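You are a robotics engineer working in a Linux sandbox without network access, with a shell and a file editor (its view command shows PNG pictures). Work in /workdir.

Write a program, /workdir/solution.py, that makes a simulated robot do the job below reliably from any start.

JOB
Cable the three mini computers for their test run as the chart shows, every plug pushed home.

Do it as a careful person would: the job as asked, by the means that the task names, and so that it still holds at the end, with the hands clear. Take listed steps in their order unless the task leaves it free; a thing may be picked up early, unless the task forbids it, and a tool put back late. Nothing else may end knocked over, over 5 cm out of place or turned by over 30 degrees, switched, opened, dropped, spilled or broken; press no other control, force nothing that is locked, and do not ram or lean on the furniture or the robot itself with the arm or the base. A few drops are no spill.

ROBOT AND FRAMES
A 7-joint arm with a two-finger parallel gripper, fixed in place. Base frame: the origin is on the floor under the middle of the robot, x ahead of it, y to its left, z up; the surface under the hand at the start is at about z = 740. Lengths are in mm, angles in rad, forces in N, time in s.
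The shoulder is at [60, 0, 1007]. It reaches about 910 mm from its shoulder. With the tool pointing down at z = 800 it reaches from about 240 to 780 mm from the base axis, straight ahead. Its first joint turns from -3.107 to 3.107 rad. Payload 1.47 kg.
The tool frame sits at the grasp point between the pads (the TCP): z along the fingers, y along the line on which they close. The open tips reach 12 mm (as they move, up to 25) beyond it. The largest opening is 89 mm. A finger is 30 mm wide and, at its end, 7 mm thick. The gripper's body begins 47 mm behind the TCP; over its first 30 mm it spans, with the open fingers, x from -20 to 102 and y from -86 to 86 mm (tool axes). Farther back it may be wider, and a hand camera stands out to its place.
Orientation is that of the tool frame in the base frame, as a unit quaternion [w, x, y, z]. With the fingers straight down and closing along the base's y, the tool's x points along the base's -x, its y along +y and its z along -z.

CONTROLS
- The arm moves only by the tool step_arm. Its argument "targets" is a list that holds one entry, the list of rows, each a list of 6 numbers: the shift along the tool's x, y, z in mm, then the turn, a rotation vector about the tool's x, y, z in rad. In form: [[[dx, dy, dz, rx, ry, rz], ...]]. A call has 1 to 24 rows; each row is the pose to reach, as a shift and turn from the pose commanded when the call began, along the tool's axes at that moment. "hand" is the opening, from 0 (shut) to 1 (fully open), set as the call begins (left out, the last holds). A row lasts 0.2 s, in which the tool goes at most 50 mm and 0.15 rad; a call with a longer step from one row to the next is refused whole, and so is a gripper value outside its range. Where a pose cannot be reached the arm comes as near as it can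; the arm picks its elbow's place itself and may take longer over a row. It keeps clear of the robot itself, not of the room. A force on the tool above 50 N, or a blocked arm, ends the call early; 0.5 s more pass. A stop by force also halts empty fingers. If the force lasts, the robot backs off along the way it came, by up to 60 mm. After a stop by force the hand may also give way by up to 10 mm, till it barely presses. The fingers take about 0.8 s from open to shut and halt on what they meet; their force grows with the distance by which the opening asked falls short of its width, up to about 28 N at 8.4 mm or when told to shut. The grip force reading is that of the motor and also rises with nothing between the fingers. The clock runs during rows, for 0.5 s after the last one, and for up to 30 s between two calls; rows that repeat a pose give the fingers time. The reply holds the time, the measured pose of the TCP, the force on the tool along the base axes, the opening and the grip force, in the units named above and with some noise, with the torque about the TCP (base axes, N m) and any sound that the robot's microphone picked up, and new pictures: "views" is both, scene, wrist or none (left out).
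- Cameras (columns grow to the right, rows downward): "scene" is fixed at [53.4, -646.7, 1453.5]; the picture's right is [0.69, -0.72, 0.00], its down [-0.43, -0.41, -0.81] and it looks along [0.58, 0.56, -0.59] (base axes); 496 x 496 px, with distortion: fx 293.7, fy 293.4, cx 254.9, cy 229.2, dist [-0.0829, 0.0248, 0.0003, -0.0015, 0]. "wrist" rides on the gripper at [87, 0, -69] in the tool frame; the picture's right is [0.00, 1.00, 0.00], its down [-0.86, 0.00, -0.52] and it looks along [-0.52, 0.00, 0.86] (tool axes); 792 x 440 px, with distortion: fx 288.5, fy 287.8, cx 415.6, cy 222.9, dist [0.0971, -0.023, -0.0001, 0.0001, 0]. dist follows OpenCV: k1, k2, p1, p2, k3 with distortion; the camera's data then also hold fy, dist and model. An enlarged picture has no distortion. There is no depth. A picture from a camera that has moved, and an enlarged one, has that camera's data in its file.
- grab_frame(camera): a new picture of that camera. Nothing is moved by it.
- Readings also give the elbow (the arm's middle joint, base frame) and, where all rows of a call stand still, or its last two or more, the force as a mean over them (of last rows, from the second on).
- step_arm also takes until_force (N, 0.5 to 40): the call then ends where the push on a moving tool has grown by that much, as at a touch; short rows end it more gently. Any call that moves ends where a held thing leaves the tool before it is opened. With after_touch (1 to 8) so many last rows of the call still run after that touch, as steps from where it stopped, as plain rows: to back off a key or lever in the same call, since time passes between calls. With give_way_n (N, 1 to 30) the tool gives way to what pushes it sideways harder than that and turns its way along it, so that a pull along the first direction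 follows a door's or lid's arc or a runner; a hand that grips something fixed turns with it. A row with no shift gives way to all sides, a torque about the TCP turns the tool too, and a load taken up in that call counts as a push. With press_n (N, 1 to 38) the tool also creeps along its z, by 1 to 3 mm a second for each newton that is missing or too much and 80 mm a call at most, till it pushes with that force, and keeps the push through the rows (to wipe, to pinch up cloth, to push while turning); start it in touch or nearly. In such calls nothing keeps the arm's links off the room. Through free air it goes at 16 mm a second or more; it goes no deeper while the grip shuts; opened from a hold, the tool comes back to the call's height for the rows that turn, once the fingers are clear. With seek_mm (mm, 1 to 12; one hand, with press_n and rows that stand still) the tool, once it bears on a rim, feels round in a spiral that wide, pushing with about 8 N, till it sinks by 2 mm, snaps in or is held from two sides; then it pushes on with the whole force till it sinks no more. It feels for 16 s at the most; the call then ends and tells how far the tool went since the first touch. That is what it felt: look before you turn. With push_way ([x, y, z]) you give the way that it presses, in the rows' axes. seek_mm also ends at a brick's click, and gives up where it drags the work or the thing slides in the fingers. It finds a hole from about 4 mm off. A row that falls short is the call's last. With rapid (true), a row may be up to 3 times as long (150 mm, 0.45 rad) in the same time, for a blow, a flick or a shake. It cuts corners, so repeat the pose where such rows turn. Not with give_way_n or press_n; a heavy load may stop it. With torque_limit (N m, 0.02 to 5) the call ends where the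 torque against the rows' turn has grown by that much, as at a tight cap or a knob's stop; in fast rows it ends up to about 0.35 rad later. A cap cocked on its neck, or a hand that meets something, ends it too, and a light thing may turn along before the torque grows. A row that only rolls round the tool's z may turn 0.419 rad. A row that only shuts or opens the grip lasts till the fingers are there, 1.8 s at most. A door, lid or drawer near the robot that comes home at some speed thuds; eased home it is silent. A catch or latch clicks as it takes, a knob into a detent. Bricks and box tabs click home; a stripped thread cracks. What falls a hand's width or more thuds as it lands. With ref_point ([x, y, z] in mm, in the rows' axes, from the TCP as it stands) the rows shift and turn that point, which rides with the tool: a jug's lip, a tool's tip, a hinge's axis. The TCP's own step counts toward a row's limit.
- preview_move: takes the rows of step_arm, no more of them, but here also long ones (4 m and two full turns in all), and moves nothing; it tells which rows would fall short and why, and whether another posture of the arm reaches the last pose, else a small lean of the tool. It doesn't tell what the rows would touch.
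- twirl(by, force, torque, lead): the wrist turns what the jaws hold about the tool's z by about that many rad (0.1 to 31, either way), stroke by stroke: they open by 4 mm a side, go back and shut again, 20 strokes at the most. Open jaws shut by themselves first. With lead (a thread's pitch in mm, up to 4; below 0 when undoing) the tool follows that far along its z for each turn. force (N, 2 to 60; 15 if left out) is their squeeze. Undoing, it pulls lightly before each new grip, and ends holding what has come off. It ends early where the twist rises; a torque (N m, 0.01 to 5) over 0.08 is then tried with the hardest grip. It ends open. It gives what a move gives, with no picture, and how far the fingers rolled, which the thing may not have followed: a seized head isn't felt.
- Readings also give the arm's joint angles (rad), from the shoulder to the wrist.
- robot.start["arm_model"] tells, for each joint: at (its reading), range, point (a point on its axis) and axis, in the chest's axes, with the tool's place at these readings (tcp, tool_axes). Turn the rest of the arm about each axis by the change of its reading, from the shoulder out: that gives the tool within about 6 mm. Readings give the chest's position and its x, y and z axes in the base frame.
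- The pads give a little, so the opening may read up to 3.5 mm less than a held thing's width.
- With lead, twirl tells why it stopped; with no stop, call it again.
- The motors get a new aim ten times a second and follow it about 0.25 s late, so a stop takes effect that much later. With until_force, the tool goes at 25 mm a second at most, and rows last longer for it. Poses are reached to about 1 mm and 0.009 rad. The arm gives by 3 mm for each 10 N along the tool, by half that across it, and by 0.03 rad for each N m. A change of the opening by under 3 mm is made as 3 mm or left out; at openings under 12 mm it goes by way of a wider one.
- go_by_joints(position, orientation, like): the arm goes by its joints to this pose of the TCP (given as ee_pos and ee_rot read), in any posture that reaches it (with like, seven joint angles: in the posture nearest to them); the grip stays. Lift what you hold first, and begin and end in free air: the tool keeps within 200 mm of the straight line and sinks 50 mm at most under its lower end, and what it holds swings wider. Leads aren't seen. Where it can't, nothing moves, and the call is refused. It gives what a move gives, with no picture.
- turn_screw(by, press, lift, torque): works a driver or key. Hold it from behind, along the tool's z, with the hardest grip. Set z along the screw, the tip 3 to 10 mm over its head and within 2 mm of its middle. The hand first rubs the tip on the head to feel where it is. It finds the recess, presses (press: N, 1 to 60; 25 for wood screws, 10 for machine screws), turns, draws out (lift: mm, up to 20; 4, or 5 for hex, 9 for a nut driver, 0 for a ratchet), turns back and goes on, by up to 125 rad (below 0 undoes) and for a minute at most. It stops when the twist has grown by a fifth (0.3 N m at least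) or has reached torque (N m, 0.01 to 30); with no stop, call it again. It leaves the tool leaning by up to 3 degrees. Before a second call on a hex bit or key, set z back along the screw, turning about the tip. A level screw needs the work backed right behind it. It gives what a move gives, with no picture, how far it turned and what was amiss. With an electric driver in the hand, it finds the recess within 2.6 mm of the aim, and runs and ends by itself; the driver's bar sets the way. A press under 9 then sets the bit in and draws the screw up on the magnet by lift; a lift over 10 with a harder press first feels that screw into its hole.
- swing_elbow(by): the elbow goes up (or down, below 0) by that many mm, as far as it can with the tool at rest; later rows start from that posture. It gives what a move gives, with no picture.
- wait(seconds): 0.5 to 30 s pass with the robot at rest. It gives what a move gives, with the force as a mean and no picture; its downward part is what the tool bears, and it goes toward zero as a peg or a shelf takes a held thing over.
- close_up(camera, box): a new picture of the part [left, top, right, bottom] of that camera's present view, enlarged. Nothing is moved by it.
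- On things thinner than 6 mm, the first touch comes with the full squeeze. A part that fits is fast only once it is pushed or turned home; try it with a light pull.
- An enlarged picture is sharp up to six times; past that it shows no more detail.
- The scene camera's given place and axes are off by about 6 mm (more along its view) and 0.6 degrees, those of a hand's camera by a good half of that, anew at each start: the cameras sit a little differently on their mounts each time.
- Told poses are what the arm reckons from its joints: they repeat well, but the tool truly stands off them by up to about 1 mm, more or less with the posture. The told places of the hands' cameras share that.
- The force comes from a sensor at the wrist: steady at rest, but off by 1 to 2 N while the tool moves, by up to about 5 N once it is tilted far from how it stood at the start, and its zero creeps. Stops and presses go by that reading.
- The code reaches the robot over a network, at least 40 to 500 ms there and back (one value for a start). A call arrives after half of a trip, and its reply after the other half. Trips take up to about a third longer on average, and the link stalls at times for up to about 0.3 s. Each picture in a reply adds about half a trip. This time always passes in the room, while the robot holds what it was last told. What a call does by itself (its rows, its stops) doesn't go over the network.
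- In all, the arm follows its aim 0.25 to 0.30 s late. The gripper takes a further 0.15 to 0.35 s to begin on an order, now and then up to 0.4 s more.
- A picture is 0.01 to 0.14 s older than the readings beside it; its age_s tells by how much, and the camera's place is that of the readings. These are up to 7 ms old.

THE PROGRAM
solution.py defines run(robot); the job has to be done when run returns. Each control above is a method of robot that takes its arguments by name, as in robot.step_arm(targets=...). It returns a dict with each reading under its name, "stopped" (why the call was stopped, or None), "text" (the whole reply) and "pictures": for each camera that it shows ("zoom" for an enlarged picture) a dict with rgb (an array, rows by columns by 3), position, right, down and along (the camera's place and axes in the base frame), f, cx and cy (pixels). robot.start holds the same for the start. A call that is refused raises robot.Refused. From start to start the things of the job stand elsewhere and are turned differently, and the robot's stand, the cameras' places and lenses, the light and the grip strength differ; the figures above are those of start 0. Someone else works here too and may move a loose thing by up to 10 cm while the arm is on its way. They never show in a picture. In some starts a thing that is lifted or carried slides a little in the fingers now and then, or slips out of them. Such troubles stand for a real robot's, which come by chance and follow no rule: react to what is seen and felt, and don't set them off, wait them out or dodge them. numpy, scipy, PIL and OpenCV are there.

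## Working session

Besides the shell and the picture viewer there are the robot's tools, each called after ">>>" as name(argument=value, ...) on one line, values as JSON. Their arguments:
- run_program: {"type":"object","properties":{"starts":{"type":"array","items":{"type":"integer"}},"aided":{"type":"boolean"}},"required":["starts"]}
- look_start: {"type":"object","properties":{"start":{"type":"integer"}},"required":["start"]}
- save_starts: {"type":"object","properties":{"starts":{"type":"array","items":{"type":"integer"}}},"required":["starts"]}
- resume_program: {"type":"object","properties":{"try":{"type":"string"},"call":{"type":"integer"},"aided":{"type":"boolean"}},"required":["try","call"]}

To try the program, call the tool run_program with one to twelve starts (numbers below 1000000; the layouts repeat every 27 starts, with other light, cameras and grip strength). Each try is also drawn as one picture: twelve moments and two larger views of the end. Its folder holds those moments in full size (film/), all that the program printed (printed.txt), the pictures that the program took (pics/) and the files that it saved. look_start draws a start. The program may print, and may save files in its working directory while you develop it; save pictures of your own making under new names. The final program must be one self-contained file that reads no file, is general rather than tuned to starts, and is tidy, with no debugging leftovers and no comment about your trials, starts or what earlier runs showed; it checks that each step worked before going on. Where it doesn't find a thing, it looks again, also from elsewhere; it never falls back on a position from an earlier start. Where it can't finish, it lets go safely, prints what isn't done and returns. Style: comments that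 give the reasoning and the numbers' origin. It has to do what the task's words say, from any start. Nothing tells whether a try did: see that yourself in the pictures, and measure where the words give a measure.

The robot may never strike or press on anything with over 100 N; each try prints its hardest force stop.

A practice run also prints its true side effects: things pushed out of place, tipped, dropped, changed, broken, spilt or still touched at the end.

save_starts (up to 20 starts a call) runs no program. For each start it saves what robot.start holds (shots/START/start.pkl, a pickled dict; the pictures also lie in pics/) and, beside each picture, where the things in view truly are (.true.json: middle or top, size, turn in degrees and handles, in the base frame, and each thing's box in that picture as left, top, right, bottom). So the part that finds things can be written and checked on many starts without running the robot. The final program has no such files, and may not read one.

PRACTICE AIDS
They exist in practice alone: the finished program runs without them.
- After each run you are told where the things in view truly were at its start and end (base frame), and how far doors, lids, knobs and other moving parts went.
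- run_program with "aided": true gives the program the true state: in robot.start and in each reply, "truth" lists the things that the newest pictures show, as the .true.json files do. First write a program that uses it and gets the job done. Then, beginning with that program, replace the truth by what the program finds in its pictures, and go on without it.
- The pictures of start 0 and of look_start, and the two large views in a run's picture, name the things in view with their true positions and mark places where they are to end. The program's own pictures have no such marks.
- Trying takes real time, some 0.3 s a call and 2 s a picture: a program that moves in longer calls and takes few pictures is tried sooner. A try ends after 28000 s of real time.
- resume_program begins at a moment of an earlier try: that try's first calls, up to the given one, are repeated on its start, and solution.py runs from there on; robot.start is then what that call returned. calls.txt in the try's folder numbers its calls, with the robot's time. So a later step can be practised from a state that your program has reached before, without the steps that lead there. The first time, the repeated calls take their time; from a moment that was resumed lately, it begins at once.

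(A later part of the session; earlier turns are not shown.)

```bash
cd /workdir/my; cat src/a_head* src/b_*
```

```text
"""Cable three mini computers as their test chart shows.

All lengths are in mm and all places in the robot's base frame.  The sockets
face the robot along -x; "left" is +y.
"""
import contextlib
import itertools
import re
from collections import defaultdict, namedtuple

import cv2
import numpy as np
from scipy import ndimage
from scipy.optimize import least_squares
from scipy.spatial import cKDTree
from scipy.spatial.transform import Rotation

# ---------------------------------------------------------------- the equipment

# Catalogue sizes: body width and height, nose length, half size of the socket's mouth.
Kind = namedtuple("Kind", "width height nose mouth")
NET = Kind(15.0, 13.0, 12.0, (6.5, 4.6))
VIDEO = Kind(21.0, 12.0, 8.0, (7.7, 2.9))
POWER = Kind(12.0, 12.0, 8.0, (3.4, 3.4))
BODY = 28.0          # length of every plug's body
BOOT = 12.0          # the tapered sleeve behind the body
CORD_RADIUS = 2.25

# Pixel classes.  A lead is known by its colour.
UNKNOWN, BENCH, YELLOW, RED, GREEN, BLUE, BLACK = range(7)
COLOURS = (YELLOW, RED, GREEN, BLUE, BLACK)
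KIND = {YELLOW: VIDEO, RED: NET, GREEN: NET, BLUE: NET, BLACK: POWER}
CORD_LENGTH = {YELLOW: 430.0, RED: 390.0, GREEN: 390.0, BLUE: 390.0, BLACK: 390.0}   # boot to boot

# The boxes on the rail: their middles, measured along the rail from the green
# computer, and their sockets from left to right.
COMPUTER = (("NET", NET), ("VIDEO", VIDEO), ("12V", POWER))
BOXES = {
    "MONITOR": (367.3, (("VIDEO", VIDEO),)),
    "NETWORK": (254.3, (("1", NET), ("2", NET), ("3", NET))),
    "RED": (127.1, COMPUTER),
    "GREEN": (0.0, COMPUTER),
    "BLUE": (-127.1, COMPUTER),
    "HUB": (-258.1, (("A", POWER), ("B", POWER), ("C", POWER))),
}
PITCH = 36.0         # from socket to socket within a box
SOCKET_HEIGHT = 47.0  # above the bench
BOX_BOTTOM, BOX_TOP = -22.0, 27.0   # from the sockets' height

Socket = namedtuple("Socket", "box along kind")
SOCKETS = {f"{box} {label}": Socket(box, middle + PITCH * ((len(row) - 1) / 2 - i), kind)
           for box, (middle, row) in BOXES.items() for i, (label, kind) in enumerate(row)}

# The chart on the wall, each line with its left socket first.
Link = namedtuple("Link", "colour left right")
CHART = (
    Link(YELLOW, "MONITOR VIDEO", "GREEN VIDEO"),
    Link(RED, "NETWORK 1", "RED NET"),
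    Link(GREEN, "NETWORK 2", "GREEN NET"),
    Link(BLUE, "NETWORK 3", "BLUE NET"),
    Link(BLACK, "RED 12V", "HUB A"),
    Link(BLACK, "GREEN 12V", "HUB B"),
    Link(BLACK, "BLUE 12V", "HUB C"),
)
LINK_OF = {name: link for link in CHART for name in link[1:]}


# ---------------------------------------------------------------- geometry

def unit(v):
    return v / (np.linalg.norm(v, axis=-1, keepdims=True) + 1e-12)


def wrap(angle):
    return (angle + np.pi) % (2 * np.pi) - np.pi


def heading(yaw):
    return np.stack([np.cos(yaw), np.sin(yaw), np.zeros_like(yaw)], -1)


def frame(yaw, pitch=0.0, roll=0.0):
    """Axes (columns) of a thing that points along yaw with its nose up by pitch."""
    return Rotation.from_euler("ZYX", [yaw, -pitch, roll]).as_matrix()


def tool_frame(yaw=0.0, tilt=0.0, roll=0.0, flipped=False):
    """Fingers down and tilted forward, with the camera behind them or, flipped, ahead of them."""
    return frame(yaw, tilt, roll) @ np.diag([1.0, -1.0, -1.0] if flipped else [-1.0, 1.0, -1.0])


def turn(rotation_vector):
    return Rotation.from_rotvec(rotation_vector).as_matrix()


def told_pose(reply):
    w, x, y, z = reply["ee_rot"]
    return np.array(reply["ee_pos"], float), Rotation.from_quat([x, y, z, w]).as_matrix()


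def lattice(*axes):
    return np.stack(np.meshgrid(*axes, indexing="ij"), -1)


class ArmModel:
    """The arm's geometry, and the small errors of its joints' zeros and of its camera's mount."""

    def __init__(self, start):
        model = start["arm_model"]
        chest, origin = np.array(start["chest axes"]).T, np.array(start["chest position"])
        self.zero = np.array(model["at"])
        self.limits = np.array(model["range"]).T
        self.points = np.array(model["point"]) @ chest.T + origin
        self.axes = unit(np.array(model["axis"]) @ chest.T)
        self.tcp, self.tool = chest @ model["tcp"] + origin, chest @ np.array(model["tool_axes"]).T
        self.errors = np.zeros(13)   # seven joints; the camera's shift and turn in the tool's axes

    def forward(self, joints):
        """The tool's place and axes, and its shift and turn per radian of each joint."""
        axes, shift, points, spins = np.eye(3), np.zeros(3), [], []
        for point, axis, step in zip(self.points, self.axes, turn(self.axes * (joints - self.zero)[:, None])):
            points.append(axes @ point + shift)
            spins.append(axes @ axis)
            shift, axes = shift + axes @ (point - step @ point), axes @ step
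        tcp = axes @ self.tcp + shift
        return tcp, axes @ self.tool, np.c_[np.cross(spins, tcp - np.array(points)), spins].T

    def inverse(self, tcp, tool, joints):
        """Joint angles near the given ones that reach the pose, or None."""
        low, high = self.limits[0] + 0.08, self.limits[1] - 0.08
        scale = np.array([1, 1, 1, 200, 200, 200])     # a radian counts as 200 mm
        joints = np.array(joints, float)
        for _ in range(60):
            place, axes, jacobian = self.forward(joints)
            miss = np.r_[tcp - place, Rotation.from_matrix(tool @ axes.T).as_rotvec()] * scale
            if np.linalg.norm(miss) < 0.3:
                return joints
            jacobian = jacobian * scale[:, None]
            for _ in range(3):
                step = jacobian.T @ np.linalg.solve(jacobian @ jacobian.T + 25 * np.eye(6), miss)
                stuck = ((joints <= low) & (step < 0)) | ((joints >= high) & (step > 0))
                if not stuck.any():
                    break
                jacobian[:, stuck] = 0
            joints = np.clip(joints + step * min(1, 0.3 / (abs(step).max() + 1e-9)), low, high)
        return None

    def true_pose(self, told, jacobian):
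        error = jacobian @ self.errors[:7]
        return told[0] + error[:3], turn(error[3:]) @ told[1]


# ---------------------------------------------------------------- pictures

# What the wide-open fingers hide, as (y, z) in the tool's plane x = 0, with a margin.
FINGER_OUTLINE = ((51, 34), (68, 34), (70, -12), (110, -50), (0, -50), (0, -26), (35, -26), (35, 3))


class View:
    """One picture of the wrist camera, freed of distortion."""

    def __init__(self, reply, model, camera="wrist"):
        picture = reply["pictures"][camera]
        self.told = tcp, tool = told_pose(reply)
        self.jacobian = model.forward(np.array(reply["joint angles"]))[2]
        self.seat = (np.array(picture["position"], float) - tcp) @ tool
        self.aim = Rotation.from_matrix([picture[k] for k in ("right", "down", "along")]).as_matrix() @ tool
        # The told centre counts from a pixel's corner, OpenCV from its middle.
        self.K = np.array([[picture["f"], 0, picture["cx"] - 0.5],
                           [0, picture.get("fy", picture["f"]), picture["cy"] - 0.5], [0, 0, 1]])
        rgb = np.ascontiguousarray(picture["rgb"])
        self.size = rgb.shape[1::-1]
        u, v = cv2.initUndistortRectifyMap(self.K, np.array(picture.get("dist", [0.0] * 5), float),
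                                           None, self.K, self.size, cv2.CV_32FC1)
        self.rgb = cv2.remap(rgb, u, v, cv2.INTER_CUBIC, borderMode=cv2.BORDER_REPLICATE)
        self.inside = (u > 1) & (u < self.size[0] - 2) & (v > 1) & (v < self.size[1] - 2)
        self.labels = None
        self.correct(model)

    def correct(self, model):
        self.tcp, self.tool = model.true_pose(self.told, self.jacobian)
        self.position = self.tcp + self.tool @ (self.seat + model.errors[7:10])
        self.matrix = self.K @ self.aim @ (self.tool @ turn(model.errors[10:])).T

    def project(self, points):
        h = (points - self.position) @ self.matrix.T
        return h[..., :2] / np.maximum(h[..., 2:], 1e-3)

    def rays(self, pixels):
        pixels = np.asarray(pixels, float)
        return np.concatenate([pixels, np.ones_like(pixels[..., :1])], -1) @ np.linalg.inv(self.matrix).T

    def at_height(self, pixels, z):
        rays = self.rays(pixels)
        return self.position + rays * (z - self.position[2]) / np.minimum(rays[..., 2:], -1e-3)

    def sample(self, image, points, interpolation=cv2.INTER_LINEAR):
        """The image's values at a two-dimensional array of points in space."""
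        return cv2.remap(image, self.project(points).astype(np.float32), None, interpolation)

    def unhidden(self):
        """Pixels that show the room and not the open fingers."""
        mask = self.inside.astype(np.uint8)
        for side in (1, -1):
            outline = np.array([(0, side * y, z) for y, z in FINGER_OUTLINE]) @ self.tool.T + self.tcp
            cv2.fillPoly(mask, [self.project(outline).round().astype(np.int32)], 0)
        return mask > 0

    def label(self, rail):
        """Class the pixels that look at the bench in front of the rail."""
        pixels = lattice(np.arange(self.size[1]), np.arange(self.size[0]))[..., ::-1]
        ground = self.at_height(pixels, rail.bench)
        # Farther than 450 mm a cord is under three pixels wide.
        usable = self.unhidden() & (np.linalg.norm(ground - self.position, axis=-1) < 450)
        usable &= ground[..., 0] < rail.face(0) + 70
        for share in (0, 0.1, 0.2, 0.3):
            usable &= ~rail.covers(ground + share * (self.position - ground), 3)
        self.labels = np.zeros(usable.shape, np.uint8)
        on_bench = usable & (ground[..., 0] > rail.face(0) - rail.DEPTH)
        if on_bench.sum() < 1000:
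            return self
        self.labels[:] = classify(self.rgb, on_bench) * usable
        return self


def square(size):
    return np.ones((size, size), np.uint8)


def grown(mask, pixels):
    return cv2.dilate(mask.astype(np.uint8), square(2 * pixels + 1)) > 0


def classify(rgb, on_bench):
    """Class each pixel as bench or as a lead's colour, judging by the bench around it."""
    image = cv2.GaussianBlur(rgb.astype(np.float32), (0, 0), 0.5) + 1
    image /= bench_tint(image[on_bench][::3])
    light = cv2.morphologyEx(cv2.GaussianBlur(image.min(-1), (0, 0), 2), cv2.MORPH_CLOSE, square(61))
    image /= cv2.GaussianBlur(light, (0, 0), 6)[..., None]
    r, g, b = cv2.split(image)
    weakest = image.min(-1)      # low on every lead, whatever its colour
    hue, saturation, value = cv2.split(cv2.cvtColor(image, cv2.COLOR_RGB2HSV))
    peak = cv2.dilate(saturation * (saturation * value > 0.15), square(5))
    coloured = (peak > 0.36) & (saturation > np.maximum(0.6 * peak, 0.27))
    by_hue = np.array([RED, YELLOW, GREEN, BLUE, RED], np.uint8)[np.digitize(hue, (25, 85, 180, 290))]
    # A contact shadow can be as dark as a black lead, but it keeps the bench's tint, against
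    # which black plastic is a fifth bluer.  A far cord is paler, but a thin sharp line.
    shade = g - 2.2 * np.clip(cv2.GaussianBlur(b / r, (0, 0), 0.8) - 1, 0, 0.2)
    thin = cv2.morphologyEx(weakest, cv2.MORPH_BLACKHAT, square(7)) > 0.3
    black = ((shade < 0.29) | thin) & (g < 0.7) & ~grown(coloured, 2)
    black = ndimage.binary_opening(black, square(2))
    labels = np.where(coloured, by_hue, np.where(black, BLACK, BENCH)).astype(np.uint8)
    # Blur mixes light, not pixel values: a lead's edge is where half the bench's light is reached.
    linear = np.minimum(weakest, 1.1) ** 2.2
    bright, dark = cv2.dilate(linear, square(5)), cv2.erode(linear, square(5))
    fringe = (linear < (bright + dark) / 2) & (bright > dark + 0.35)
    for _ in range(2):
        wider = cv2.dilate(labels, cv2.getStructuringElement(cv2.MORPH_CROSS, (3, 3)))
        labels = np.where((labels == BENCH) & fringe, wider, labels)
    return labels


def bench_tint(pixels):
    """The bench's colour, from pixels that mostly show it."""
    usual = np.median(pixels, 0)
    if usual.max() < 248:
        return usual / usual[1]
    # Overexposed: only the soft shadows keep the tint.  They are the most yellow of the pale pixels.
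    pale = pixels[(pixels.max(1) < 250) & (pixels.min(1) > 0.72 * pixels.max(1)) & (pixels[:, 1] > 170)]
    if len(pale) < 10:
        return np.ones(3, np.float32)
    yellowness = pale[:, 0] / pale[:, 2]
    shadows = pale[yellowness >= np.percentile(yellowness, 60)]
    return np.median(shadows / shadows[:, 1:2], 0)
```

```bash
cd /workdir/my; cat src/c_* src/d_*
```

```text
# ---------------------------------------------------------------- the rail

FACE_STEP = 0.5      # mm per pixel in straightened pictures of the boxes' faces


def face_grid(half_y, half_z):
    z, y = np.meshgrid(np.arange(-half_z, half_z + 0.01, FACE_STEP),
                       np.arange(-half_y, half_y + 0.01, FACE_STEP), indexing="ij")
    return y, z


def mouth_distance(kind, y, z):
    """Signed distance from the rim of a socket."""
    if kind is POWER:
        return np.hypot(y, z) - kind.mouth[0]
    return np.maximum(abs(y) - kind.mouth[0], abs(z) - kind.mouth[1])


def match_face(view, centre, distance, span, rim_only):
    """Find sockets (given as distances from their rims) near centre: (likeness, place)."""
    half_z, half_y = (np.array(distance.shape) - 1) * FACE_STEP / 2
    ends = centre + np.outer((-1, 1), (0, half_y - 4, 0))
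    rays = ends - view.position
    # Range squared over depth is the blur across the face: beyond 650 over two mm per pixel.
    if (np.sum(rays ** 2, 1) > 650 * rays[:, 0]).any():
        return 0.0, centre
    if not view.sample(view.inside.astype(np.uint8), ends[None]).all():
        return 0.0, centre
    y, z = face_grid(half_y + span, half_z + span)
    image = view.sample(view.rgb, centre + np.stack([0 * y, y, z], -1)).max(-1).astype(np.float32)
    if rim_only:     # on the dark boxes only the bright rim stands out
        model = np.exp(-(distance / 0.8) ** 2 / 2).astype(np.float32)
        image = cv2.GaussianBlur(image, (0, 0), 0.7)
        model, image = (a - cv2.GaussianBlur(a, (0, 0), 3) for a in (model, image))
    else:
        model = cv2.GaussianBlur(np.clip(distance / FACE_STEP + 0.5, 0, 1).astype(np.float32), (0, 0), 1.5)
    score = cv2.matchTemplate(image, model, cv2.TM_CCOEFF_NORMED)
    j, i = np.unravel_index(score.argmax(), score.shape)
    if not (0 < j < score.shape[0] - 1 and 0 < i < score.shape[1] - 1):
        return 0.0, centre
    shift = [k + 0.5 * (a - c) / (a - 2 * b + c - 1e-9)
             for k, (a, b, c) in ((i, score[j, i - 1:i + 2]), (j, score[j - 1:j + 2, i]))]
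    return score[j, i], centre + np.r_[0, np.array(shift) * FACE_STEP - span]


class Rail:
    """Where the row of boxes stands, and the bench under it."""
    ENDS = -353.0, 445.0     # of the rail, from the green computer
    DEPTH = 405.0    # from the sockets to the bench's front edge

    def __init__(self, x, y, bench):
        # Middle of the green computer's sockets, the rail's slopes in x and z, each box's own shift.
        self.state = np.r_[x, y, bench + SOCKET_HEIGHT, np.zeros(2 + len(BOXES))]
        self.bench = bench

    @classmethod
    def find(cls, view, bench):
        """A first guess from the lower edge of the green computer, the largest green patch."""
        hue, saturation, _ = cv2.split(cv2.cvtColor(view.rgb, cv2.COLOR_RGB2HSV))
        green = ((hue > 45) & (hue < 85) & (saturation > 90) & view.unhidden()).astype(np.uint8)
        count, patches, stats, _ = cv2.connectedComponentsWithStats(
            cv2.morphologyEx(green, cv2.MORPH_OPEN, np.ones((7, 7), np.uint8)))
        for k in 1 + np.argsort(-stats[1:count, cv2.CC_STAT_AREA])[:3]:
            points = view.at_height(np.argwhere(patches == k)[:, ::-1], bench + SOCKET_HEIGHT + BOX_BOTTOM)
            x = np.percentile(points[:, 0], 1)
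            edge = points[points[:, 0] < x + 15, 1]
            # The box is 116 wide and within reach; the green labels on the wall chart seem to lie far beyond.
            if 85 < np.ptp(edge) < 150 and 480 < x < 740:
                return cls(x, (edge.min() + edge.max()) / 2, bench)
        return None

    def place(self, box, along):
        x, y, z, slope_x, slope_z = self.state[:5]
        shift = self.state[5 + list(BOXES).index(box)]
        return np.array([x + slope_x * along, y + along + shift, z + slope_z * along])

    def socket(self, name):
        return self.place(*SOCKETS[name][:2])

    def face(self, y):
        return self.state[0] + self.state[3] * (y - self.state[1])

    def covers(self, points, margin):
        """Are these points in the rail or its boxes, or nearer to them than margin?"""
        along = points[..., 1] - self.state[1]
        return ((points[..., 0] > self.face(points[..., 1]) - margin) & (points[..., 2] < self.state[2] + BOX_TOP + margin)
                & (along > self.ENDS[0] - margin) & (along < self.ENDS[1] + margin))

    def shell(self):
        """Points on the front, top and right end of the rail; its foot runs on past the hub."""
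        along, heights = np.arange(*self.ENDS, 4), (2, 8, 14, 25, 38, 50, 62, 74)
        hub_end = BOXES["HUB"][0] - 60
        points = np.concatenate([part.reshape(-1, 3) for part in (
            lattice((0,), along, heights), lattice((12, 24, 36, 48, 60), along[::2], (74,)),
            lattice(np.arange(4, 60, 4), (self.ENDS[0], hub_end), heights))])
        points = points[(points[:, 1] >= hub_end) | (points[:, 2] <= 25)] + (0, self.state[1], self.bench)
        points[:, 0] += self.face(points[:, 1])
        return points

    def sight_socket(self, view, name, span):
        """Where this view shows the socket on the face, or None."""
        box, _, kind = SOCKETS[name]
        dark = box in ("MONITOR", "NETWORK")
        likeness, place = match_face(view, self.socket(name), mouth_distance(kind, *face_grid(11, 8)), span, dark)
        return place if likeness > (0.45 if dark else 0.7) else None

    def sight_box(self, view, box, span):
        middle, row = BOXES[box]
        y, z = face_grid(50, 9)
        distance = np.min([mouth_distance(kind, y - PITCH * (1 - i), z) for i, (_, kind) in enumerate(row)], 0)
        likeness, place = match_face(view, self.place(box, middle), distance, span, False)
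        return place if likeness > 0.55 else None

    def adjust(self, sightings, model):
        """Fit the rail and the arm's errors together to the sightings; the median miss in px."""
        # Joints err by a few mrad, the mount by some 4 mm and 0.4 degrees; the boxes are clamped, and level.
        spread = np.r_[[0.003] * 7, [4] * 3, [0.008] * 3, 30, 30, 10, 0.02, 0.0002, [0.3] * len(BOXES)]
        expected = np.r_[np.zeros(13), self.state[:3], np.zeros(len(self.state) - 3)]

        def misses(x):
            model.errors, self.state = x[:13].copy(), x[13:].copy()
            out = []
            for view, seen in sightings.items():
                view.correct(model)
                out += [view.project(self.place(box, along)) - pixel for box, along, pixel in seen]
            return np.ravel(out)

        best = least_squares(lambda x: np.r_[misses(x) / 0.4, (x - expected) / spread],
                             np.r_[model.errors, self.state], loss="soft_l1", x_scale=spread).x
        return np.median(abs(misses(best)))

    def calibrate(self, views, model):
        """First by whole boxes, then by single sockets.  True if the views came to agree."""
        for span in (16, 4, 2.5):
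            sightings = {}
            for view in views:
                view.correct(model)
                if span > 10:
                    seen = [(box, BOXES[box][0], self.sight_box(view, box, span))
                            for box in ("RED", "GREEN", "BLUE", "HUB")]
                else:
                    seen = [(s.box, s.along, self.sight_socket(view, name, span)) for name, s in SOCKETS.items()]
                sightings[view] = [(box, along, view.project(p)) for box, along, p in seen if p is not None]
            if sum(len(seen) > 0 for seen in sightings.values()) < 4:
                return False
            miss = self.adjust(sightings, model)
        self.bench = self.state[2] - SOCKET_HEIGHT
        return miss < 0.5


# ---------------------------------------------------------------- plugs and cords

EDGE_RADIUS = 1.5    # the rounding of a plug body's edges


class Plug:
    """A plug's pose: the middle of its body, and axes with x toward the nose and z up.

    Its top and bottom are alike.  Standing on its side, it has its width and height exchanged.
    """

    def __init__(self, colour, centre, axes, on_side=False):
        self.colour, self.kind, self.on_side = colour, KIND[colour], on_side
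        self.centre, self.axes = np.array(centre, float), axes
        self.half = np.r_[BODY, (self.kind.width, self.kind.height)[::-1 if on_side else 1]] / 2
        self.score = 0.0
        self.socket = None      # its name, once the plug sits in one

    @property
    def yaw(self):
        return np.arctan2(self.axes[1, 0], self.axes[0, 0])

    @property
    def pitch(self):
        return np.arcsin(self.axes[2, 0])

    @property
    def roll(self):
        return np.arctan2(self.axes[2, 1], self.axes[2, 2])

    @property
    def tail(self):
        """Where the cord leaves the boot."""
        return self.centre - self.axes[:, 0] * (BODY / 2 + BOOT)

    def outline(self, eye):
        """Points on the plug's outline as seen from eye, and their outward normals."""
        eye = (eye - self.centre) @ self.axes
        core = self.half - EDGE_RADIUS
        points, normals = [], []
        for along, a, b in ((0, 1, 2), (1, 2, 0), (2, 0, 1)):
            for sign_a, sign_b in itertools.product((1, -1), repeat=2):
                facing_a, facing_b = sign_a * eye[a] - core[a], sign_b * eye[b] - core[b]
                if facing_a * facing_b >= 0:     # on the outline just one of an edge's faces is seen
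                    continue
                corner, normal = np.zeros(3), np.zeros(3)
                corner[[a, b]] = sign_a * core[a], sign_b * core[b]
                normal[[a, b]] = unit(np.array([sign_a * abs(facing_b), sign_b * abs(facing_a)]))
                for s in np.linspace(-0.85, 0.85, int(core[along] / 1.3)) * core[along]:
                    points.append(corner + s * np.eye(3)[along] + EDGE_RADIUS * normal)
                    normals.append(normal)
        # The boot tapers from a radius of 4.25 to 2.75.
        boot = np.array([(-BODY / 2 - s, 0, 0) for s in np.linspace(0.2, 1, 5) * BOOT])
        radius = np.linspace(3.95, 2.75, 5)[:, None]
        side = unit(np.cross((1, 0, 0), eye))
        points, normals = np.array(points), np.array(normals)
        # Leave out what the boot covers of the body's outline, and the body of the boot's.
        by_boot = (points[:, 0] < -core[0] + 0.1) & (abs(points @ side) < 5.5) & (normals[:, 0] < -0.3)
        points, normals = points[~by_boot], normals[~by_boot]
        for sign in (1, -1):
            flank = boot + sign * radius * side
            reach = (-BODY / 2 - flank[:, :1]) / (eye - flank)[:, :1]
            behind_body = (abs(flank + reach * (eye - flank))[:, 1:] < self.half[1:] + 1).all(1)
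            points = np.r_[points, flank[~behind_body]]
            normals = np.r_[normals, np.tile(sign * side, ((~behind_body).sum(), 1))]
        return points @ self.axes.T + self.centre, normals @ self.axes.T

    def edges(self, views, span):
        """Along each outline normal: what the pixels are, in steps of 0.4 mm."""
        steps = np.arange(-span, span + 0.01, 0.4)
        found = []
        for view in views:
            points, normals = self.outline(view.position)
            labels = view.sample(view.labels, points[:, None] + steps[:, None] * normals[:, None], cv2.INTER_NEAREST)
            found.append((points, normals, labels))
        return (*(np.concatenate(part) for part in zip(*found)), steps)

    def align(self, views, bench, flat):
        """Move the plug till its outline lies on the pictures' edges from its colour to the bench."""
        for span in (6.0, 6.0, 4.8, 4.0, 3.2, 2.8, 2.8):
            points, normals, labels, steps = self.edges(views, span)
            own, bare = labels == self.colour, labels == BENCH
            edge = own[:, :-3] & own[:, 1:-2] & bare[:, 2:-1] & bare[:, 3:]
            offsets = np.where(edge, steps[1:-2] + 0.2, np.inf)
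            offset = offsets[np.arange(len(points)), abs(offsets).argmin(1)]
            seen = np.isfinite(offset)
            if seen.sum() < 15:
                return self
            offset = offset[seen]
            rows = np.c_[normals, np.cross(points - self.centre, normals)][seen]
            weight = 1 / np.sqrt(1 + (offset / (0.15 * span)) ** 2)
            # Either it must lie flat on the bench, or it merely tends to be level and above it.
            lowest = self.centre[2] - abs(self.axes[2]) @ (self.half - EDGE_RADIUS) - EDGE_RADIUS - bench
            level = heading(self.yaw)
            firmness = np.array((1000, 1000, 100) if flat else (8, 8, 3 * (lowest < 0)))
            prior = np.array([np.r_[0, 0, 0, level], np.r_[0, 0, 0, np.cross(level, (0, 0, 1))], np.eye(6)[2]])
            wanted = -firmness * (wrap(4 * self.roll) / 4, self.pitch, lowest)
            damping = np.diag([0.5] * 3 + [5.0] * 3)
            step = np.linalg.lstsq(np.r_[rows * weight[:, None], prior * firmness[:, None], damping],
                                   np.r_[offset * weight, wanted, np.zeros(6)], rcond=None)[0]
            self.centre = self.centre + step[:3]
            self.axes = turn(step[3:]) @ self.axes
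        self.score = self.likeness(views)
        return self

    def fit(self, views, bench):
        """Find its pose nearby.  Shadows can mimic ten degrees of pitch, so lying flat has the benefit of the doubt."""
        views = sorted((v for v in views if v.sample(v.labels, self.centre[None, None], cv2.INTER_NEAREST)),
                       key=lambda v: np.linalg.norm(v.position - self.centre))[:6]
        if len(views) > 1:
            self.align(views, bench, False)
            flat = Plug(self.colour, np.r_[self.centre[:2], bench + self.half[2]], frame(self.yaw), self.on_side)
            if flat.align(views, bench, True).score > max(self.score - 0.12, 0):
                self.centre, self.axes, self.score = flat.centre, flat.axes, max(flat.score, self.score)
        return self

    def likeness(self, views):
        """1 where the outline has the plug's colour inside it and the bench outside, all round."""
        _, _, labels, _ = self.edges(views, 1.6)
        inner, outer = labels[:, 0], labels[:, -1]
        agree = np.sum((inner == self.colour) & (outer == BENCH))
        touching = np.sum((inner == self.colour) & (outer > BENCH) & (outer != self.colour))
        hidden = np.sum((inner > BENCH) & (inner != self.colour))
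        known = np.sum((inner != UNKNOWN) & (outer != UNKNOWN))
        return (agree + 0.8 * touching + 0.4 * hidden - 1.5 * np.sum(inner == BENCH)) / (known + 5)


class Scene:
    """The space over the bench, carved by several views into cells of each lead's colour."""
    CELL = np.array([1.5, 1.5, 3.0])
    LEVELS = 21      # up to just above the sockets

    def __init__(self, views, rail, near, far):
        self.views, self.rail = views, rail
        self.origin = np.array([*near, rail.bench + CORD_RADIUS])
        nx, ny = np.ceil((np.array(far) - near) / self.CELL[:2]).astype(int)
        warps = [[view.matrix @ np.c_[(0, self.CELL[1], 0), (self.CELL[0], 0, 0),
                                      self.origin + (0, 0, level * self.CELL[2]) - view.position]
                  for level in range(self.LEVELS)] for view in views]

        def spread(image, levels):
            """Each cell gets the value of the pixel that looks through it."""
            flags = cv2.INTER_NEAREST | cv2.WARP_INVERSE_MAP
            return np.array([cv2.warpPerspective(image, warp, (ny, nx), flags=flags) for warp in levels])

        votes = np.zeros((BLACK + 1, self.LEVELS, nx, ny), np.uint8)
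        for view, levels in zip(views, warps):
            cells = spread(view.labels, levels)
            for label in range(BENCH, BLACK + 1):
                votes[label] += cells == label
        most, bare, seen = votes[YELLOW:].max(0), votes[BENCH], votes.sum(0, dtype=np.uint8)
        support = most * ((most >= 2) & (most >= 5 * bare) & (2 * most >= seen))
        # Two views can meet in a ghost.  A cell is kept if, for some view, nothing
        # along its line of sight is borne out by more views.
        solid = np.zeros(support.shape, bool)
        for view, levels in zip(views, warps):
            best = np.max([cv2.warpPerspective(plane, warp, view.size, flags=cv2.INTER_NEAREST)
                           for plane, warp in zip(support, levels)], 0)
            best = spread(cv2.dilate(best, square(3)) * (view.labels > BENCH), levels)
            solid |= (best > 0) & (support >= np.minimum(best, 4))
        cells = np.where(solid, YELLOW + votes[YELLOW:].argmax(0), np.where(seen > 1, BENCH, UNKNOWN))
        self.cells = np.ascontiguousarray(cells.astype(np.uint8).transpose(1, 2, 0))
        self.well_seen = seen[2] >= 2
        parts, _ = ndimage.label(self.cells > BENCH, np.ones((3, 3, 3)))
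        real = (np.bincount(parts.ravel()) >= 40)[parts] & (parts > 0)      # 40 cells are 10 mm of cord
        self.obstacles = self.origin + np.argwhere(real) * self.CELL, self.cells[real]
        self.tolls = {}

    def at(self, points, cells=None):
        cells = self.cells if cells is None else cells
        index = np.rint((points - self.origin) / self.CELL).astype(int)
        index[..., 2] = np.maximum(index[..., 2], 0)
        inside = ((index >= 0) & (index < cells.shape)).all(-1)
        index[~inside] = 0
        return cells[index[..., 0], index[..., 1], index[..., 2]] * inside

    def guess_plugs(self, colour, spot, on_side, roll):
        """Try a plug's shape all ways round near this spot, and fit the best two to the pictures."""
        half = Plug(colour, spot, None, on_side).half[1]
        body = lattice(np.linspace(-12, 12, 7), np.array([-1, 0, 1]) * (half - 1.5), (-3, 3)).reshape(-1, 3)
        boot = lattice(np.linspace(-16, -28, 7), (-1, 1), (0,)).reshape(-1, 3)
        around = np.r_[lattice(np.linspace(-12, 12, 5), np.array([-1, 1]) * (half + 3), (0,)).reshape(-1, 3),
                       lattice((-20, -24), (-6.5, 6.5), (0,)).reshape(-1, 3),
                       lattice((19, 23), (-4.5, 4.5), (0,)).reshape(-1, 3)]
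        weights = np.r_[[1 / len(body)] * len(body), [0.4 / len(boot)] * len(boot), [-0.5 / len(around)] * len(around)]
        frames = np.array([frame(yaw) for yaw in np.arange(0, 2 * np.pi, np.pi / 12)])
        shifts = lattice(np.arange(-9, 9.1, 3), (-2, 0, 2), (-3, 0, 3)).reshape(-1, 3)
        turned = np.einsum("fij,spj->fspi", frames, shifts[:, None] + np.r_[body, boot, around])
        fits = (self.at(spot + turned) == colour) @ weights
        ways = fits.max(1)
        peaks = np.argsort(-ways * (ways >= ndimage.maximum_filter1d(ways, 5, mode="wrap")))[:2]
        guesses = [Plug(colour, spot + frames[f] @ shifts[fits[f].argmax()], frames[f] @ frame(0, 0, roll), on_side)
                   for f in peaks if ways[f] > 0.6]
        return [plug.fit(self.views, self.rail.bench) for plug in guesses]

    def find_plugs(self, colour):
        """Plugs are where the colour is too thick for a cord."""
        thick = ndimage.uniform_filter((self.cells == colour).astype(np.float32), (7, 7, 3))
        plugs = []
        for _ in range(12):
            cell = np.array(np.unravel_index(thick.argmax(), thick.shape))
            if thick.max() < 0.6:
                break
            i, j, k = np.maximum(cell - (7, 7, 5), 0)
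            thick[i:cell[0] + 8, j:cell[1] + 8, k:cell[2] + 6] = 0
            spot = self.origin + cell * self.CELL
            # Only the flat video plug looks different when it stands on its side or leans on a cord.
            for pose in ((False, 0), (True, 0), (False, 0.65), (False, -0.65))[:4 if KIND[colour] is VIDEO else 1]:
                if not any(p.score > 0.7 and np.linalg.norm(spot - p.centre) < 16 for p in plugs):
                    plugs += self.guess_plugs(colour, spot, *pose)
        kept = []
        for plug in sorted(plugs, key=lambda p: -p.score):
            if plug.score > 0.3 and all(np.linalg.norm(plug.centre - p.centre) > 13 for p in kept):
                kept.append(plug)
        return kept

    def trace(self, start, ends):
        """Follow the cord from the plug start.  For each of ends: (cost, path) of the best way to it.

        A beam search over place and heading.  Leaving the colour and bending cost; the cord's known
        length tells its own far end from a neighbour's where cords cross or run side by side.
        An end of None stands for wherever the cord is last seen.
        """
        if start.colour not in self.tolls:
            own = ndimage.uniform_filter((self.cells == start.colour).astype(np.float32), (3, 3, 1))
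            covered = ndimage.maximum_filter((self.cells != BENCH) & (self.cells != start.colour), (3, 3, 3))
            self.tolls[start.colour] = (1 - np.minimum(1.5 * own, 1)) * np.where(covered, 0.25, 1).astype(np.float32) - 0.25
        tolls, length, stride = self.tolls[start.colour], CORD_LENGTH[start.colour], 5.0
        bend, climb = lattice(np.linspace(-0.48, 0.48, 9), (-3.0, 0.0, 3.0)).reshape(-1, 2).T
        place, yaw, cost = start.tail[None], np.array([start.yaw + np.pi]), np.zeros(1)
        history, best = [], [(np.inf, None)] * len(ends)
        for step in range(1, int((length + 30) / stride)):
            parent = np.repeat(np.arange(len(yaw)), len(bend))
            yaw = (yaw[:, None] + bend).ravel()
            rise = np.tile(climb, len(place))
            place = place[parent] + heading(yaw) * np.sqrt(stride ** 2 - 0.5 * rise ** 2)[:, None]
            place[:, 2] = np.maximum(place[:, 2] + rise, self.origin[2])
            cost = (cost[:, None] + 2 * bend ** 2 + 0.03 * abs(climb)).ravel() + self.at(place, tolls) + 0.25
            order = np.argsort(cost)[:4000]
            state = np.rint(np.c_[place[order] / (3, 3, 4), yaw[order] / 0.24]).astype(np.int64)
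            keep = order[np.sort(np.unique(state @ (10 ** 9, 10 ** 6, 10 ** 3, 1), return_index=True)[1])[:500]]
            place, yaw, cost = place[keep], yaw[keep], cost[keep]
            history.append((place, parent[keep]))
            for k, end in enumerate(ends):
                total = cost - 0.2 * step      # a little less than a step over unseen ground costs
                if end is not None:
                    offset = (end.tail - place) @ end.axes
                    total = (cost + np.sum((offset / (5, 3, 5)) ** 2, 1) + (wrap(yaw - end.yaw) / 0.4) ** 2
                             + ((step * stride + offset[:, 0] - length) / 7) ** 2)
                if total.min() < best[k][0]:
                    path, i = [], total.argmin()
                    for places, parents in history[::-1]:
                        path.append(places[i])
                        i = parents[i]
                    best[k] = total.min(), np.array([start.tail] + path[::-1])
        return best
```

```bash
cd /workdir/my; cat src/e_* src/f_*
```

```text
# ---------------------------------------------------------------- the arm

FULLY_OPEN = 89.0
CAMERA_SEAT = np.array([87.0, 0.0, -69.0])
TOUCH = 5.0              # N; well above the sensor's noise, and about the least that pulls a plug out
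LOOPS = 945.0            # the TCP's height at which the fingers pass over a twisted cord that stands on end
JOINT_GIVE = 1.13e-6     # rad per N mm by which each joint yields to a load
WRIST_GIVE = np.array([0.18, 0.18, 0.36])    # and the mm per N that come on top, in the tool's axes


class Arm:
    """Moves in true coordinates: the told pose, corrected by the arm's model."""

    def __init__(self, robot):
        self.robot, self.model = robot, ArmModel(robot.start)
        self.flipped = False
        self.heard = set()      # a plug snaps as it goes home, and pops as it comes out
        self.wary = False       # a cord has caught a finger
        self.note(robot.start)
        self.free = self.force  # what the sensor last read in free air

    def note(self, reply):
        self.reply, self.joints = reply, np.array(reply["joint angles"])
        self.tcp, self.tool = self.model.true_pose(told_pose(reply), self.model.forward(self.joints)[2])
        self.opening, self.force = reply["opening"], np.array(reply["force"], float)
        self.miss = np.zeros(6)
        for line in reply.get("text", "").splitlines():
            if line.startswith("heard"):
                self.heard.update(re.findall("snap|pop", line))
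        self.side = 1 if self.joints[6] > 0 else -1

    def posture(self, tcp, tool, side):
        """Joint angles for the pose, or None if it is not in easy reach.

        With the camera toward the robot the last joint is near one of its two ends: side 1 or -1.
        Side 0 is the middle of its range, where the hand is flipped.
        """
        bearing, yaw = np.arctan2(tcp[1], tcp[0]), np.arctan2(-tool[0, 1], tool[1, 1])
        # The hand turns from straight ahead by half a turn at most, the shorter way.
        last = bearing - yaw + side * np.pi if side else bearing - wrap(yaw + np.pi)
        # Swinging the elbow out takes the wrist about 0.3 rad past its end, less with the arm stretched.
        if abs(last) > (np.pi + np.interp(np.hypot(*tcp[:2]), (600, 740), (0.35, 0.12)) if side else 2.8):
            return None
        seed = bearing + 0.6 * side, 0.6, -0.7 * side, 1.9, 0.5 * side, 0.9, np.clip(last, -2.6, 2.6)
        joints = self.model.inverse(tcp, tool, seed)
        return joints if joints is not None and joints[3] > 0.8 else None

    def take_side(self, side, anew=False):
        """Have the wrist at this side and the shoulder unwound; turn high over the bench, far from the monitor."""
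        wound = abs(wrap(self.joints[0] - np.arctan2(self.tcp[1], self.tcp[0]))) > 1.3
        if side == self.side and not (wound or anew or self.flipped):
            return
        tool = tool_frame(flipped=not side)
        x, y, z, w = Rotation.from_matrix(tool).as_quat()
        for reach, height, width in ((380, 1000, 150), (430, 1060, 0)):
            tcp = np.array([reach, -80.0 * side, height])
            self.travel(np.r_[reach, self.tcp[1].clip(-width, width), height])
            with contextlib.suppress(self.robot.Refused):
                self.note(self.robot.go_by_joints(position=tcp.tolist(), orientation=[w, x, y, z],
                                                  like=self.posture(tcp, tool, side).tolist()))
                self.flipped = not side
                return

    def way_to(self, tcp, tool):
        """The shift and turn to that pose, in the tool's axes."""
        return np.r_[(tcp - self.tcp) @ self.tool, Rotation.from_matrix(self.tool.T @ tool).as_rotvec()]

    def is_at(self, tcp, tool, tolerance):
        """Within tolerance mm, a turn counted at the end of a 60 mm lever."""
        way = self.way_to(tcp, tool)
        return max(np.linalg.norm(way[:3]), 60 * np.linalg.norm(way[3:])) < tolerance

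    def move(self, tcp, tool=None, stride=45.0, guard=None, opening=None, look=False, over=0):
        """Go to the pose, straight or by way of the height over, stride mm a row, stopping at guard N.

        True if it got there.
        """
        tool = self.tool if tool is None else tool
        options = {} if guard is None else {"until_force": guard}
        if opening is not None:
            options["hand"] = opening / FULLY_OPEN
        while True:
            # Rows count from the commanded pose, which is not told.  Of the last move's miss
            # about half is chance, and by that much the commanded pose differs from the read one.
            way, up = self.way_to(tcp, tool) - self.miss / 2, np.r_[self.tool[2], 0, 0, 0]
            corners = 0 * way, up * max(over - self.tcp[2], 0), way + up * max(over - tcp[2], 0), way
            rows = []
            for a, b in zip(corners, corners[1:]):
                count = np.linalg.norm((b - a).reshape(2, 3), axis=1) / (stride, 0.13)
                rows += np.linspace(a, b, int(np.ceil(count.max())) + 1)[1:].tolist()
            # A picture is older than the readings, so it waits three rows for the arm to be still.
            rows += [way.tolist()] * (3 if look else int(not rows))
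            last = len(rows) <= 24
            views = {"views": "wrist"} if look and last else {}
            before = self.tcp, self.tool
            self.note(self.robot.step_arm(targets=[rows[:24]], **options, **views))
            if self.reply["stopped"]:
                return False
            if self.is_at(tcp, tool, 5) and last:
                self.miss = self.way_to(tcp, tool)
                return True
            if last or self.is_at(*before, 4):
                return False

    def rise(self, height, front=np.inf):
        """Go up by feel, and no farther forward than front."""
        for _ in range(6):
            if self.tcp[2] > height - 1 or self.move(np.r_[self.tcp[0] - 6, self.tcp[1], height], guard=TOUCH):
                break
            # A taut cord clings to the pads, and drops once it is slack.  The guard counts that release, too.
            pull = self.force - self.free
            slack = self.tcp + 25 * unit(pull * (1, 1, 0))
            slack[0] = min(slack[0], max(front, self.tcp[0]))
            self.move(slack, guard=TOUCH + np.linalg.norm(pull), opening=min(self.opening + 6, FULLY_OPEN))
        else:
            self.wary = True

    def travel(self, tcp, tool=None, opening=FULLY_OPEN, look=False):
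        """Hop over the cords with an empty hand.  Once one has caught a finger all the same, feel the way."""
        self.move(tcp, tool, guard=8 if self.wary else None, opening=opening, look=look, over=LOOPS)
        if self.reply["stopped"]:
            self.wary = True
            self.rise(LOOPS)
        else:
            self.free = self.force

    def settle(self, tcp, tool, guard, tolerance):
        """A move ends up to a millimetre or two off; short ones take that out."""
        for _ in range(3):
            if self.is_at(tcp, tool, tolerance) or not self.move(tcp, tool, guard=guard):
                break
        return self.is_at(tcp, tool, 2.5)

    def stay(self, rows, **options):
        self.note(self.robot.step_arm(targets=[[[0.0] * 6] * rows], **options))

    def push(self, force, rest):
        """Shift the aim so that the hand bears with this force on what holds it; rest is the reading without one.

        The arm is stiffest along the line from its shoulder.  Just aiming deeper would
        push up to 30 degrees askew, and jam a plug.
        """
        lever = self.model.forward(self.joints)[2][:3]
        give = JOINT_GIVE * lever @ lever.T + self.tool * WRIST_GIVE @ self.tool.T
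        shift = give @ (force - rest + self.force) @ self.tool
        count = 1 + int(np.linalg.norm(shift) / 2.5)
        shares = np.minimum(np.arange(1, count + 2) / count, 1)
        self.note(self.robot.step_arm(targets=[np.outer(shares, np.r_[shift, 0, 0, 0]).tolist()]))
        return not self.reply["stopped"]

    def ease(self, rest):
        """Take the load off the hand."""
        for _ in range(3):
            if np.linalg.norm(self.force - rest) > 3:
                self.push(np.zeros(3), rest)

    def grip(self, opening):
        self.stay(1, hand=opening / FULLY_OPEN)

    def look(self, tcp, tool):
        """Go there with the fingers wide open, and take a picture."""
        self.travel(tcp, tool, look=True)
        if "wrist" not in self.reply["pictures"] or self.opening < FULLY_OPEN - 3:
            self.stay(3, hand=1.0, views="wrist")
        return View(self.reply, self.model)
# ---------------------------------------------------------------- choosing a grasp

TIP = 24.8           # how far the nearly shut fingertips reach beyond the TCP
FINGER = 15.0        # half a finger's width
HOVER = 80.0         # the fingertips clear the boxes (74 high) and the arched cords (50) from here
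# The hand by height above its tips: its reach forward, backward (the camera) and beyond a pad.
HAND = np.array([(0, 15, 15, 8), (12, 15, 15, 8), (16, 15, 15, 13), (38, 15, 15, 14), (47, 15, 15, 21),
                 (56, 17, 17, 34), (66, 18, 18, 42), (70, 20, 102, 48), (100, 38, 102, 54)], float).T
BACKS = (6.5, 10, 14, 18, 21)      # grasps from just behind a plug's middle to its rear end
GAPS = ((5, 5), (2, 6), (6, 2), (2.5, 2.5))
CORD_GAPS = ((10, 10), (10, 5), (5, 10)) + GAPS      # a cord may shift as the fingers come
ENTRIES = np.array([(0, 0, 0)] + [r * heading(a) for r in (12, 24, 36, 50) for a in np.arange(8) * np.pi / 4])


def depth_in_hand(points, opening):
    """How deep these points (tool axes) lie in the hand, with the space between its fingers."""
    height = TIP - points[..., 2]
    front, back, side = (np.interp(height, HAND[0], row) for row in HAND[1:])
    depth = np.minimum(np.minimum(front + points[..., 0], back - points[..., 0]), opening / 2 + side - abs(points[..., 1]))
    return np.where(height > 0, depth, -np.inf)


class Grasp:
    """A way to take a plug, or a stretch of cord, from above, in terms of that thing's pose."""

    def __init__(self, back, gaps, tilt, shallow=False, flipped=False):
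        self.back = back          # of the fingers' middle, behind the thing's
        self.gaps = gaps          # left and right of it before the fingers shut
        self.tilt, self.flipped = tilt, flipped
        self.shallow = shallow    # the fingertips stay above a cord that lies beside it
        self.entry = ENTRIES[0]   # where the fingers come down, to slide in from there
        self.cost = 0.12 * max(back - 6.5, 0) + 0.12 * (10 - sum(gaps)) + 0.05 * abs(gaps[0] - gaps[1])
        self.cost += 2 * tilt + shallow * (0.8 + 6 * tilt)

    def opening(self, thing):
        return 2 * thing.half[1] + sum(self.gaps)

    def pose(self, thing, bench):
        tool = tool_frame(thing.yaw, thing.pitch + self.tilt, flipped=self.flipped)
        point = thing.centre + frame(thing.yaw, thing.pitch) @ (-self.back, (self.gaps[0] - self.gaps[1]) / 2, 0)
        corner = max(bench + 0.8, point[2] - (0.8 if self.shallow else 7.5))
        tips = corner + FINGER * abs(tool[2, 0])
        return point + tool[:, 2] * ((tips - point[2]) / tool[2, 2] - TIP), tool


def plan_grasp(thing, scene, fixed, backs, gaps, tilts, flipped):
    """The cheapest grasp.  A cord under a finger costs about 5; fixed points must be left alone."""
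    points, colours = scene.obstacles
    near = np.linalg.norm(points[:, :2] - thing.centre[:2], axis=1) < 110
    points, colours = points[near], colours[near]
    fixed = fixed[np.linalg.norm(fixed[:, :2] - thing.centre[:2], axis=1) < 170]
    # The thing's own cells bulge by some 3 mm to its sides, and by up to 20 toward the cameras.
    x, y, z = ((points - thing.centre) @ frame(thing.yaw, thing.pitch)).T
    own = (abs(y) < thing.half[1] + 3.5) & (z < thing.half[2] + 20) & (x < thing.half[0] + 8) & (colours == thing.colour)
    points, arched = points[~own], z[~own] > thing.half[2] + 5
    low, high = points[~arched], points[arched][::2]
    low[:, 2] = np.maximum(low[:, 2] - 3.75, scene.rail.bench + 2 * CORD_RADIUS)   # cells stand too tall
    # On the way out the thing must not catch under a cord or a seated plug.
    tip = thing.half[0] + thing.kind.nose
    x, y, z = np.moveaxis((np.r_[high, fixed] - thing.centre - ENTRIES[:, None]) @ frame(thing.yaw), -1, 0)
    snags = np.sum((x > -thing.half[0]) & (x < tip + 2) & (abs(y) < thing.half[1] + 2) & (z > 0), 1) / 10
    snags += np.where(ENTRIES.any(1), 0.6 + np.linalg.norm(ENTRIES, axis=1) / 40, 0)
    grasps = [Grasp(*choice, flipped) for choice in itertools.product(backs, gaps, tilts, (False, True))]
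    for grasp in grasps:
        tcp, tool = grasp.pose(thing, scene.rail.bench)
        grasp.cost += np.clip(depth_in_hand((low - tcp) @ tool, grasp.opening(thing)) / 2 + 0.25, 0, 1).sum() / 12
        grasp.cost += 20 * (depth_in_hand((fixed - tcp) @ tool, grasp.opening(thing)) > -2.5).any()
    best = None
    for grasp in sorted(grasps, key=lambda g: g.cost):
        if best and grasp.cost >= best.cost:
            break
        tcp, tool = grasp.pose(thing, scene.rail.bench)
        starts, opening = tcp + ENTRIES[:, None], grasp.opening(thing)
        costs = snags + np.clip(depth_in_hand((high - starts) @ tool, opening) / 3 + 0.7, 0, 1).sum(1) / 10
        costs += 20 * (depth_in_hand((fixed - starts) @ tool, opening) > -2.5).any(1)
        grasp.entry, grasp.cost = ENTRIES[costs.argmin()], grasp.cost + costs.min()
        best = min(best or grasp, grasp, key=lambda g: g.cost)
    return best
```

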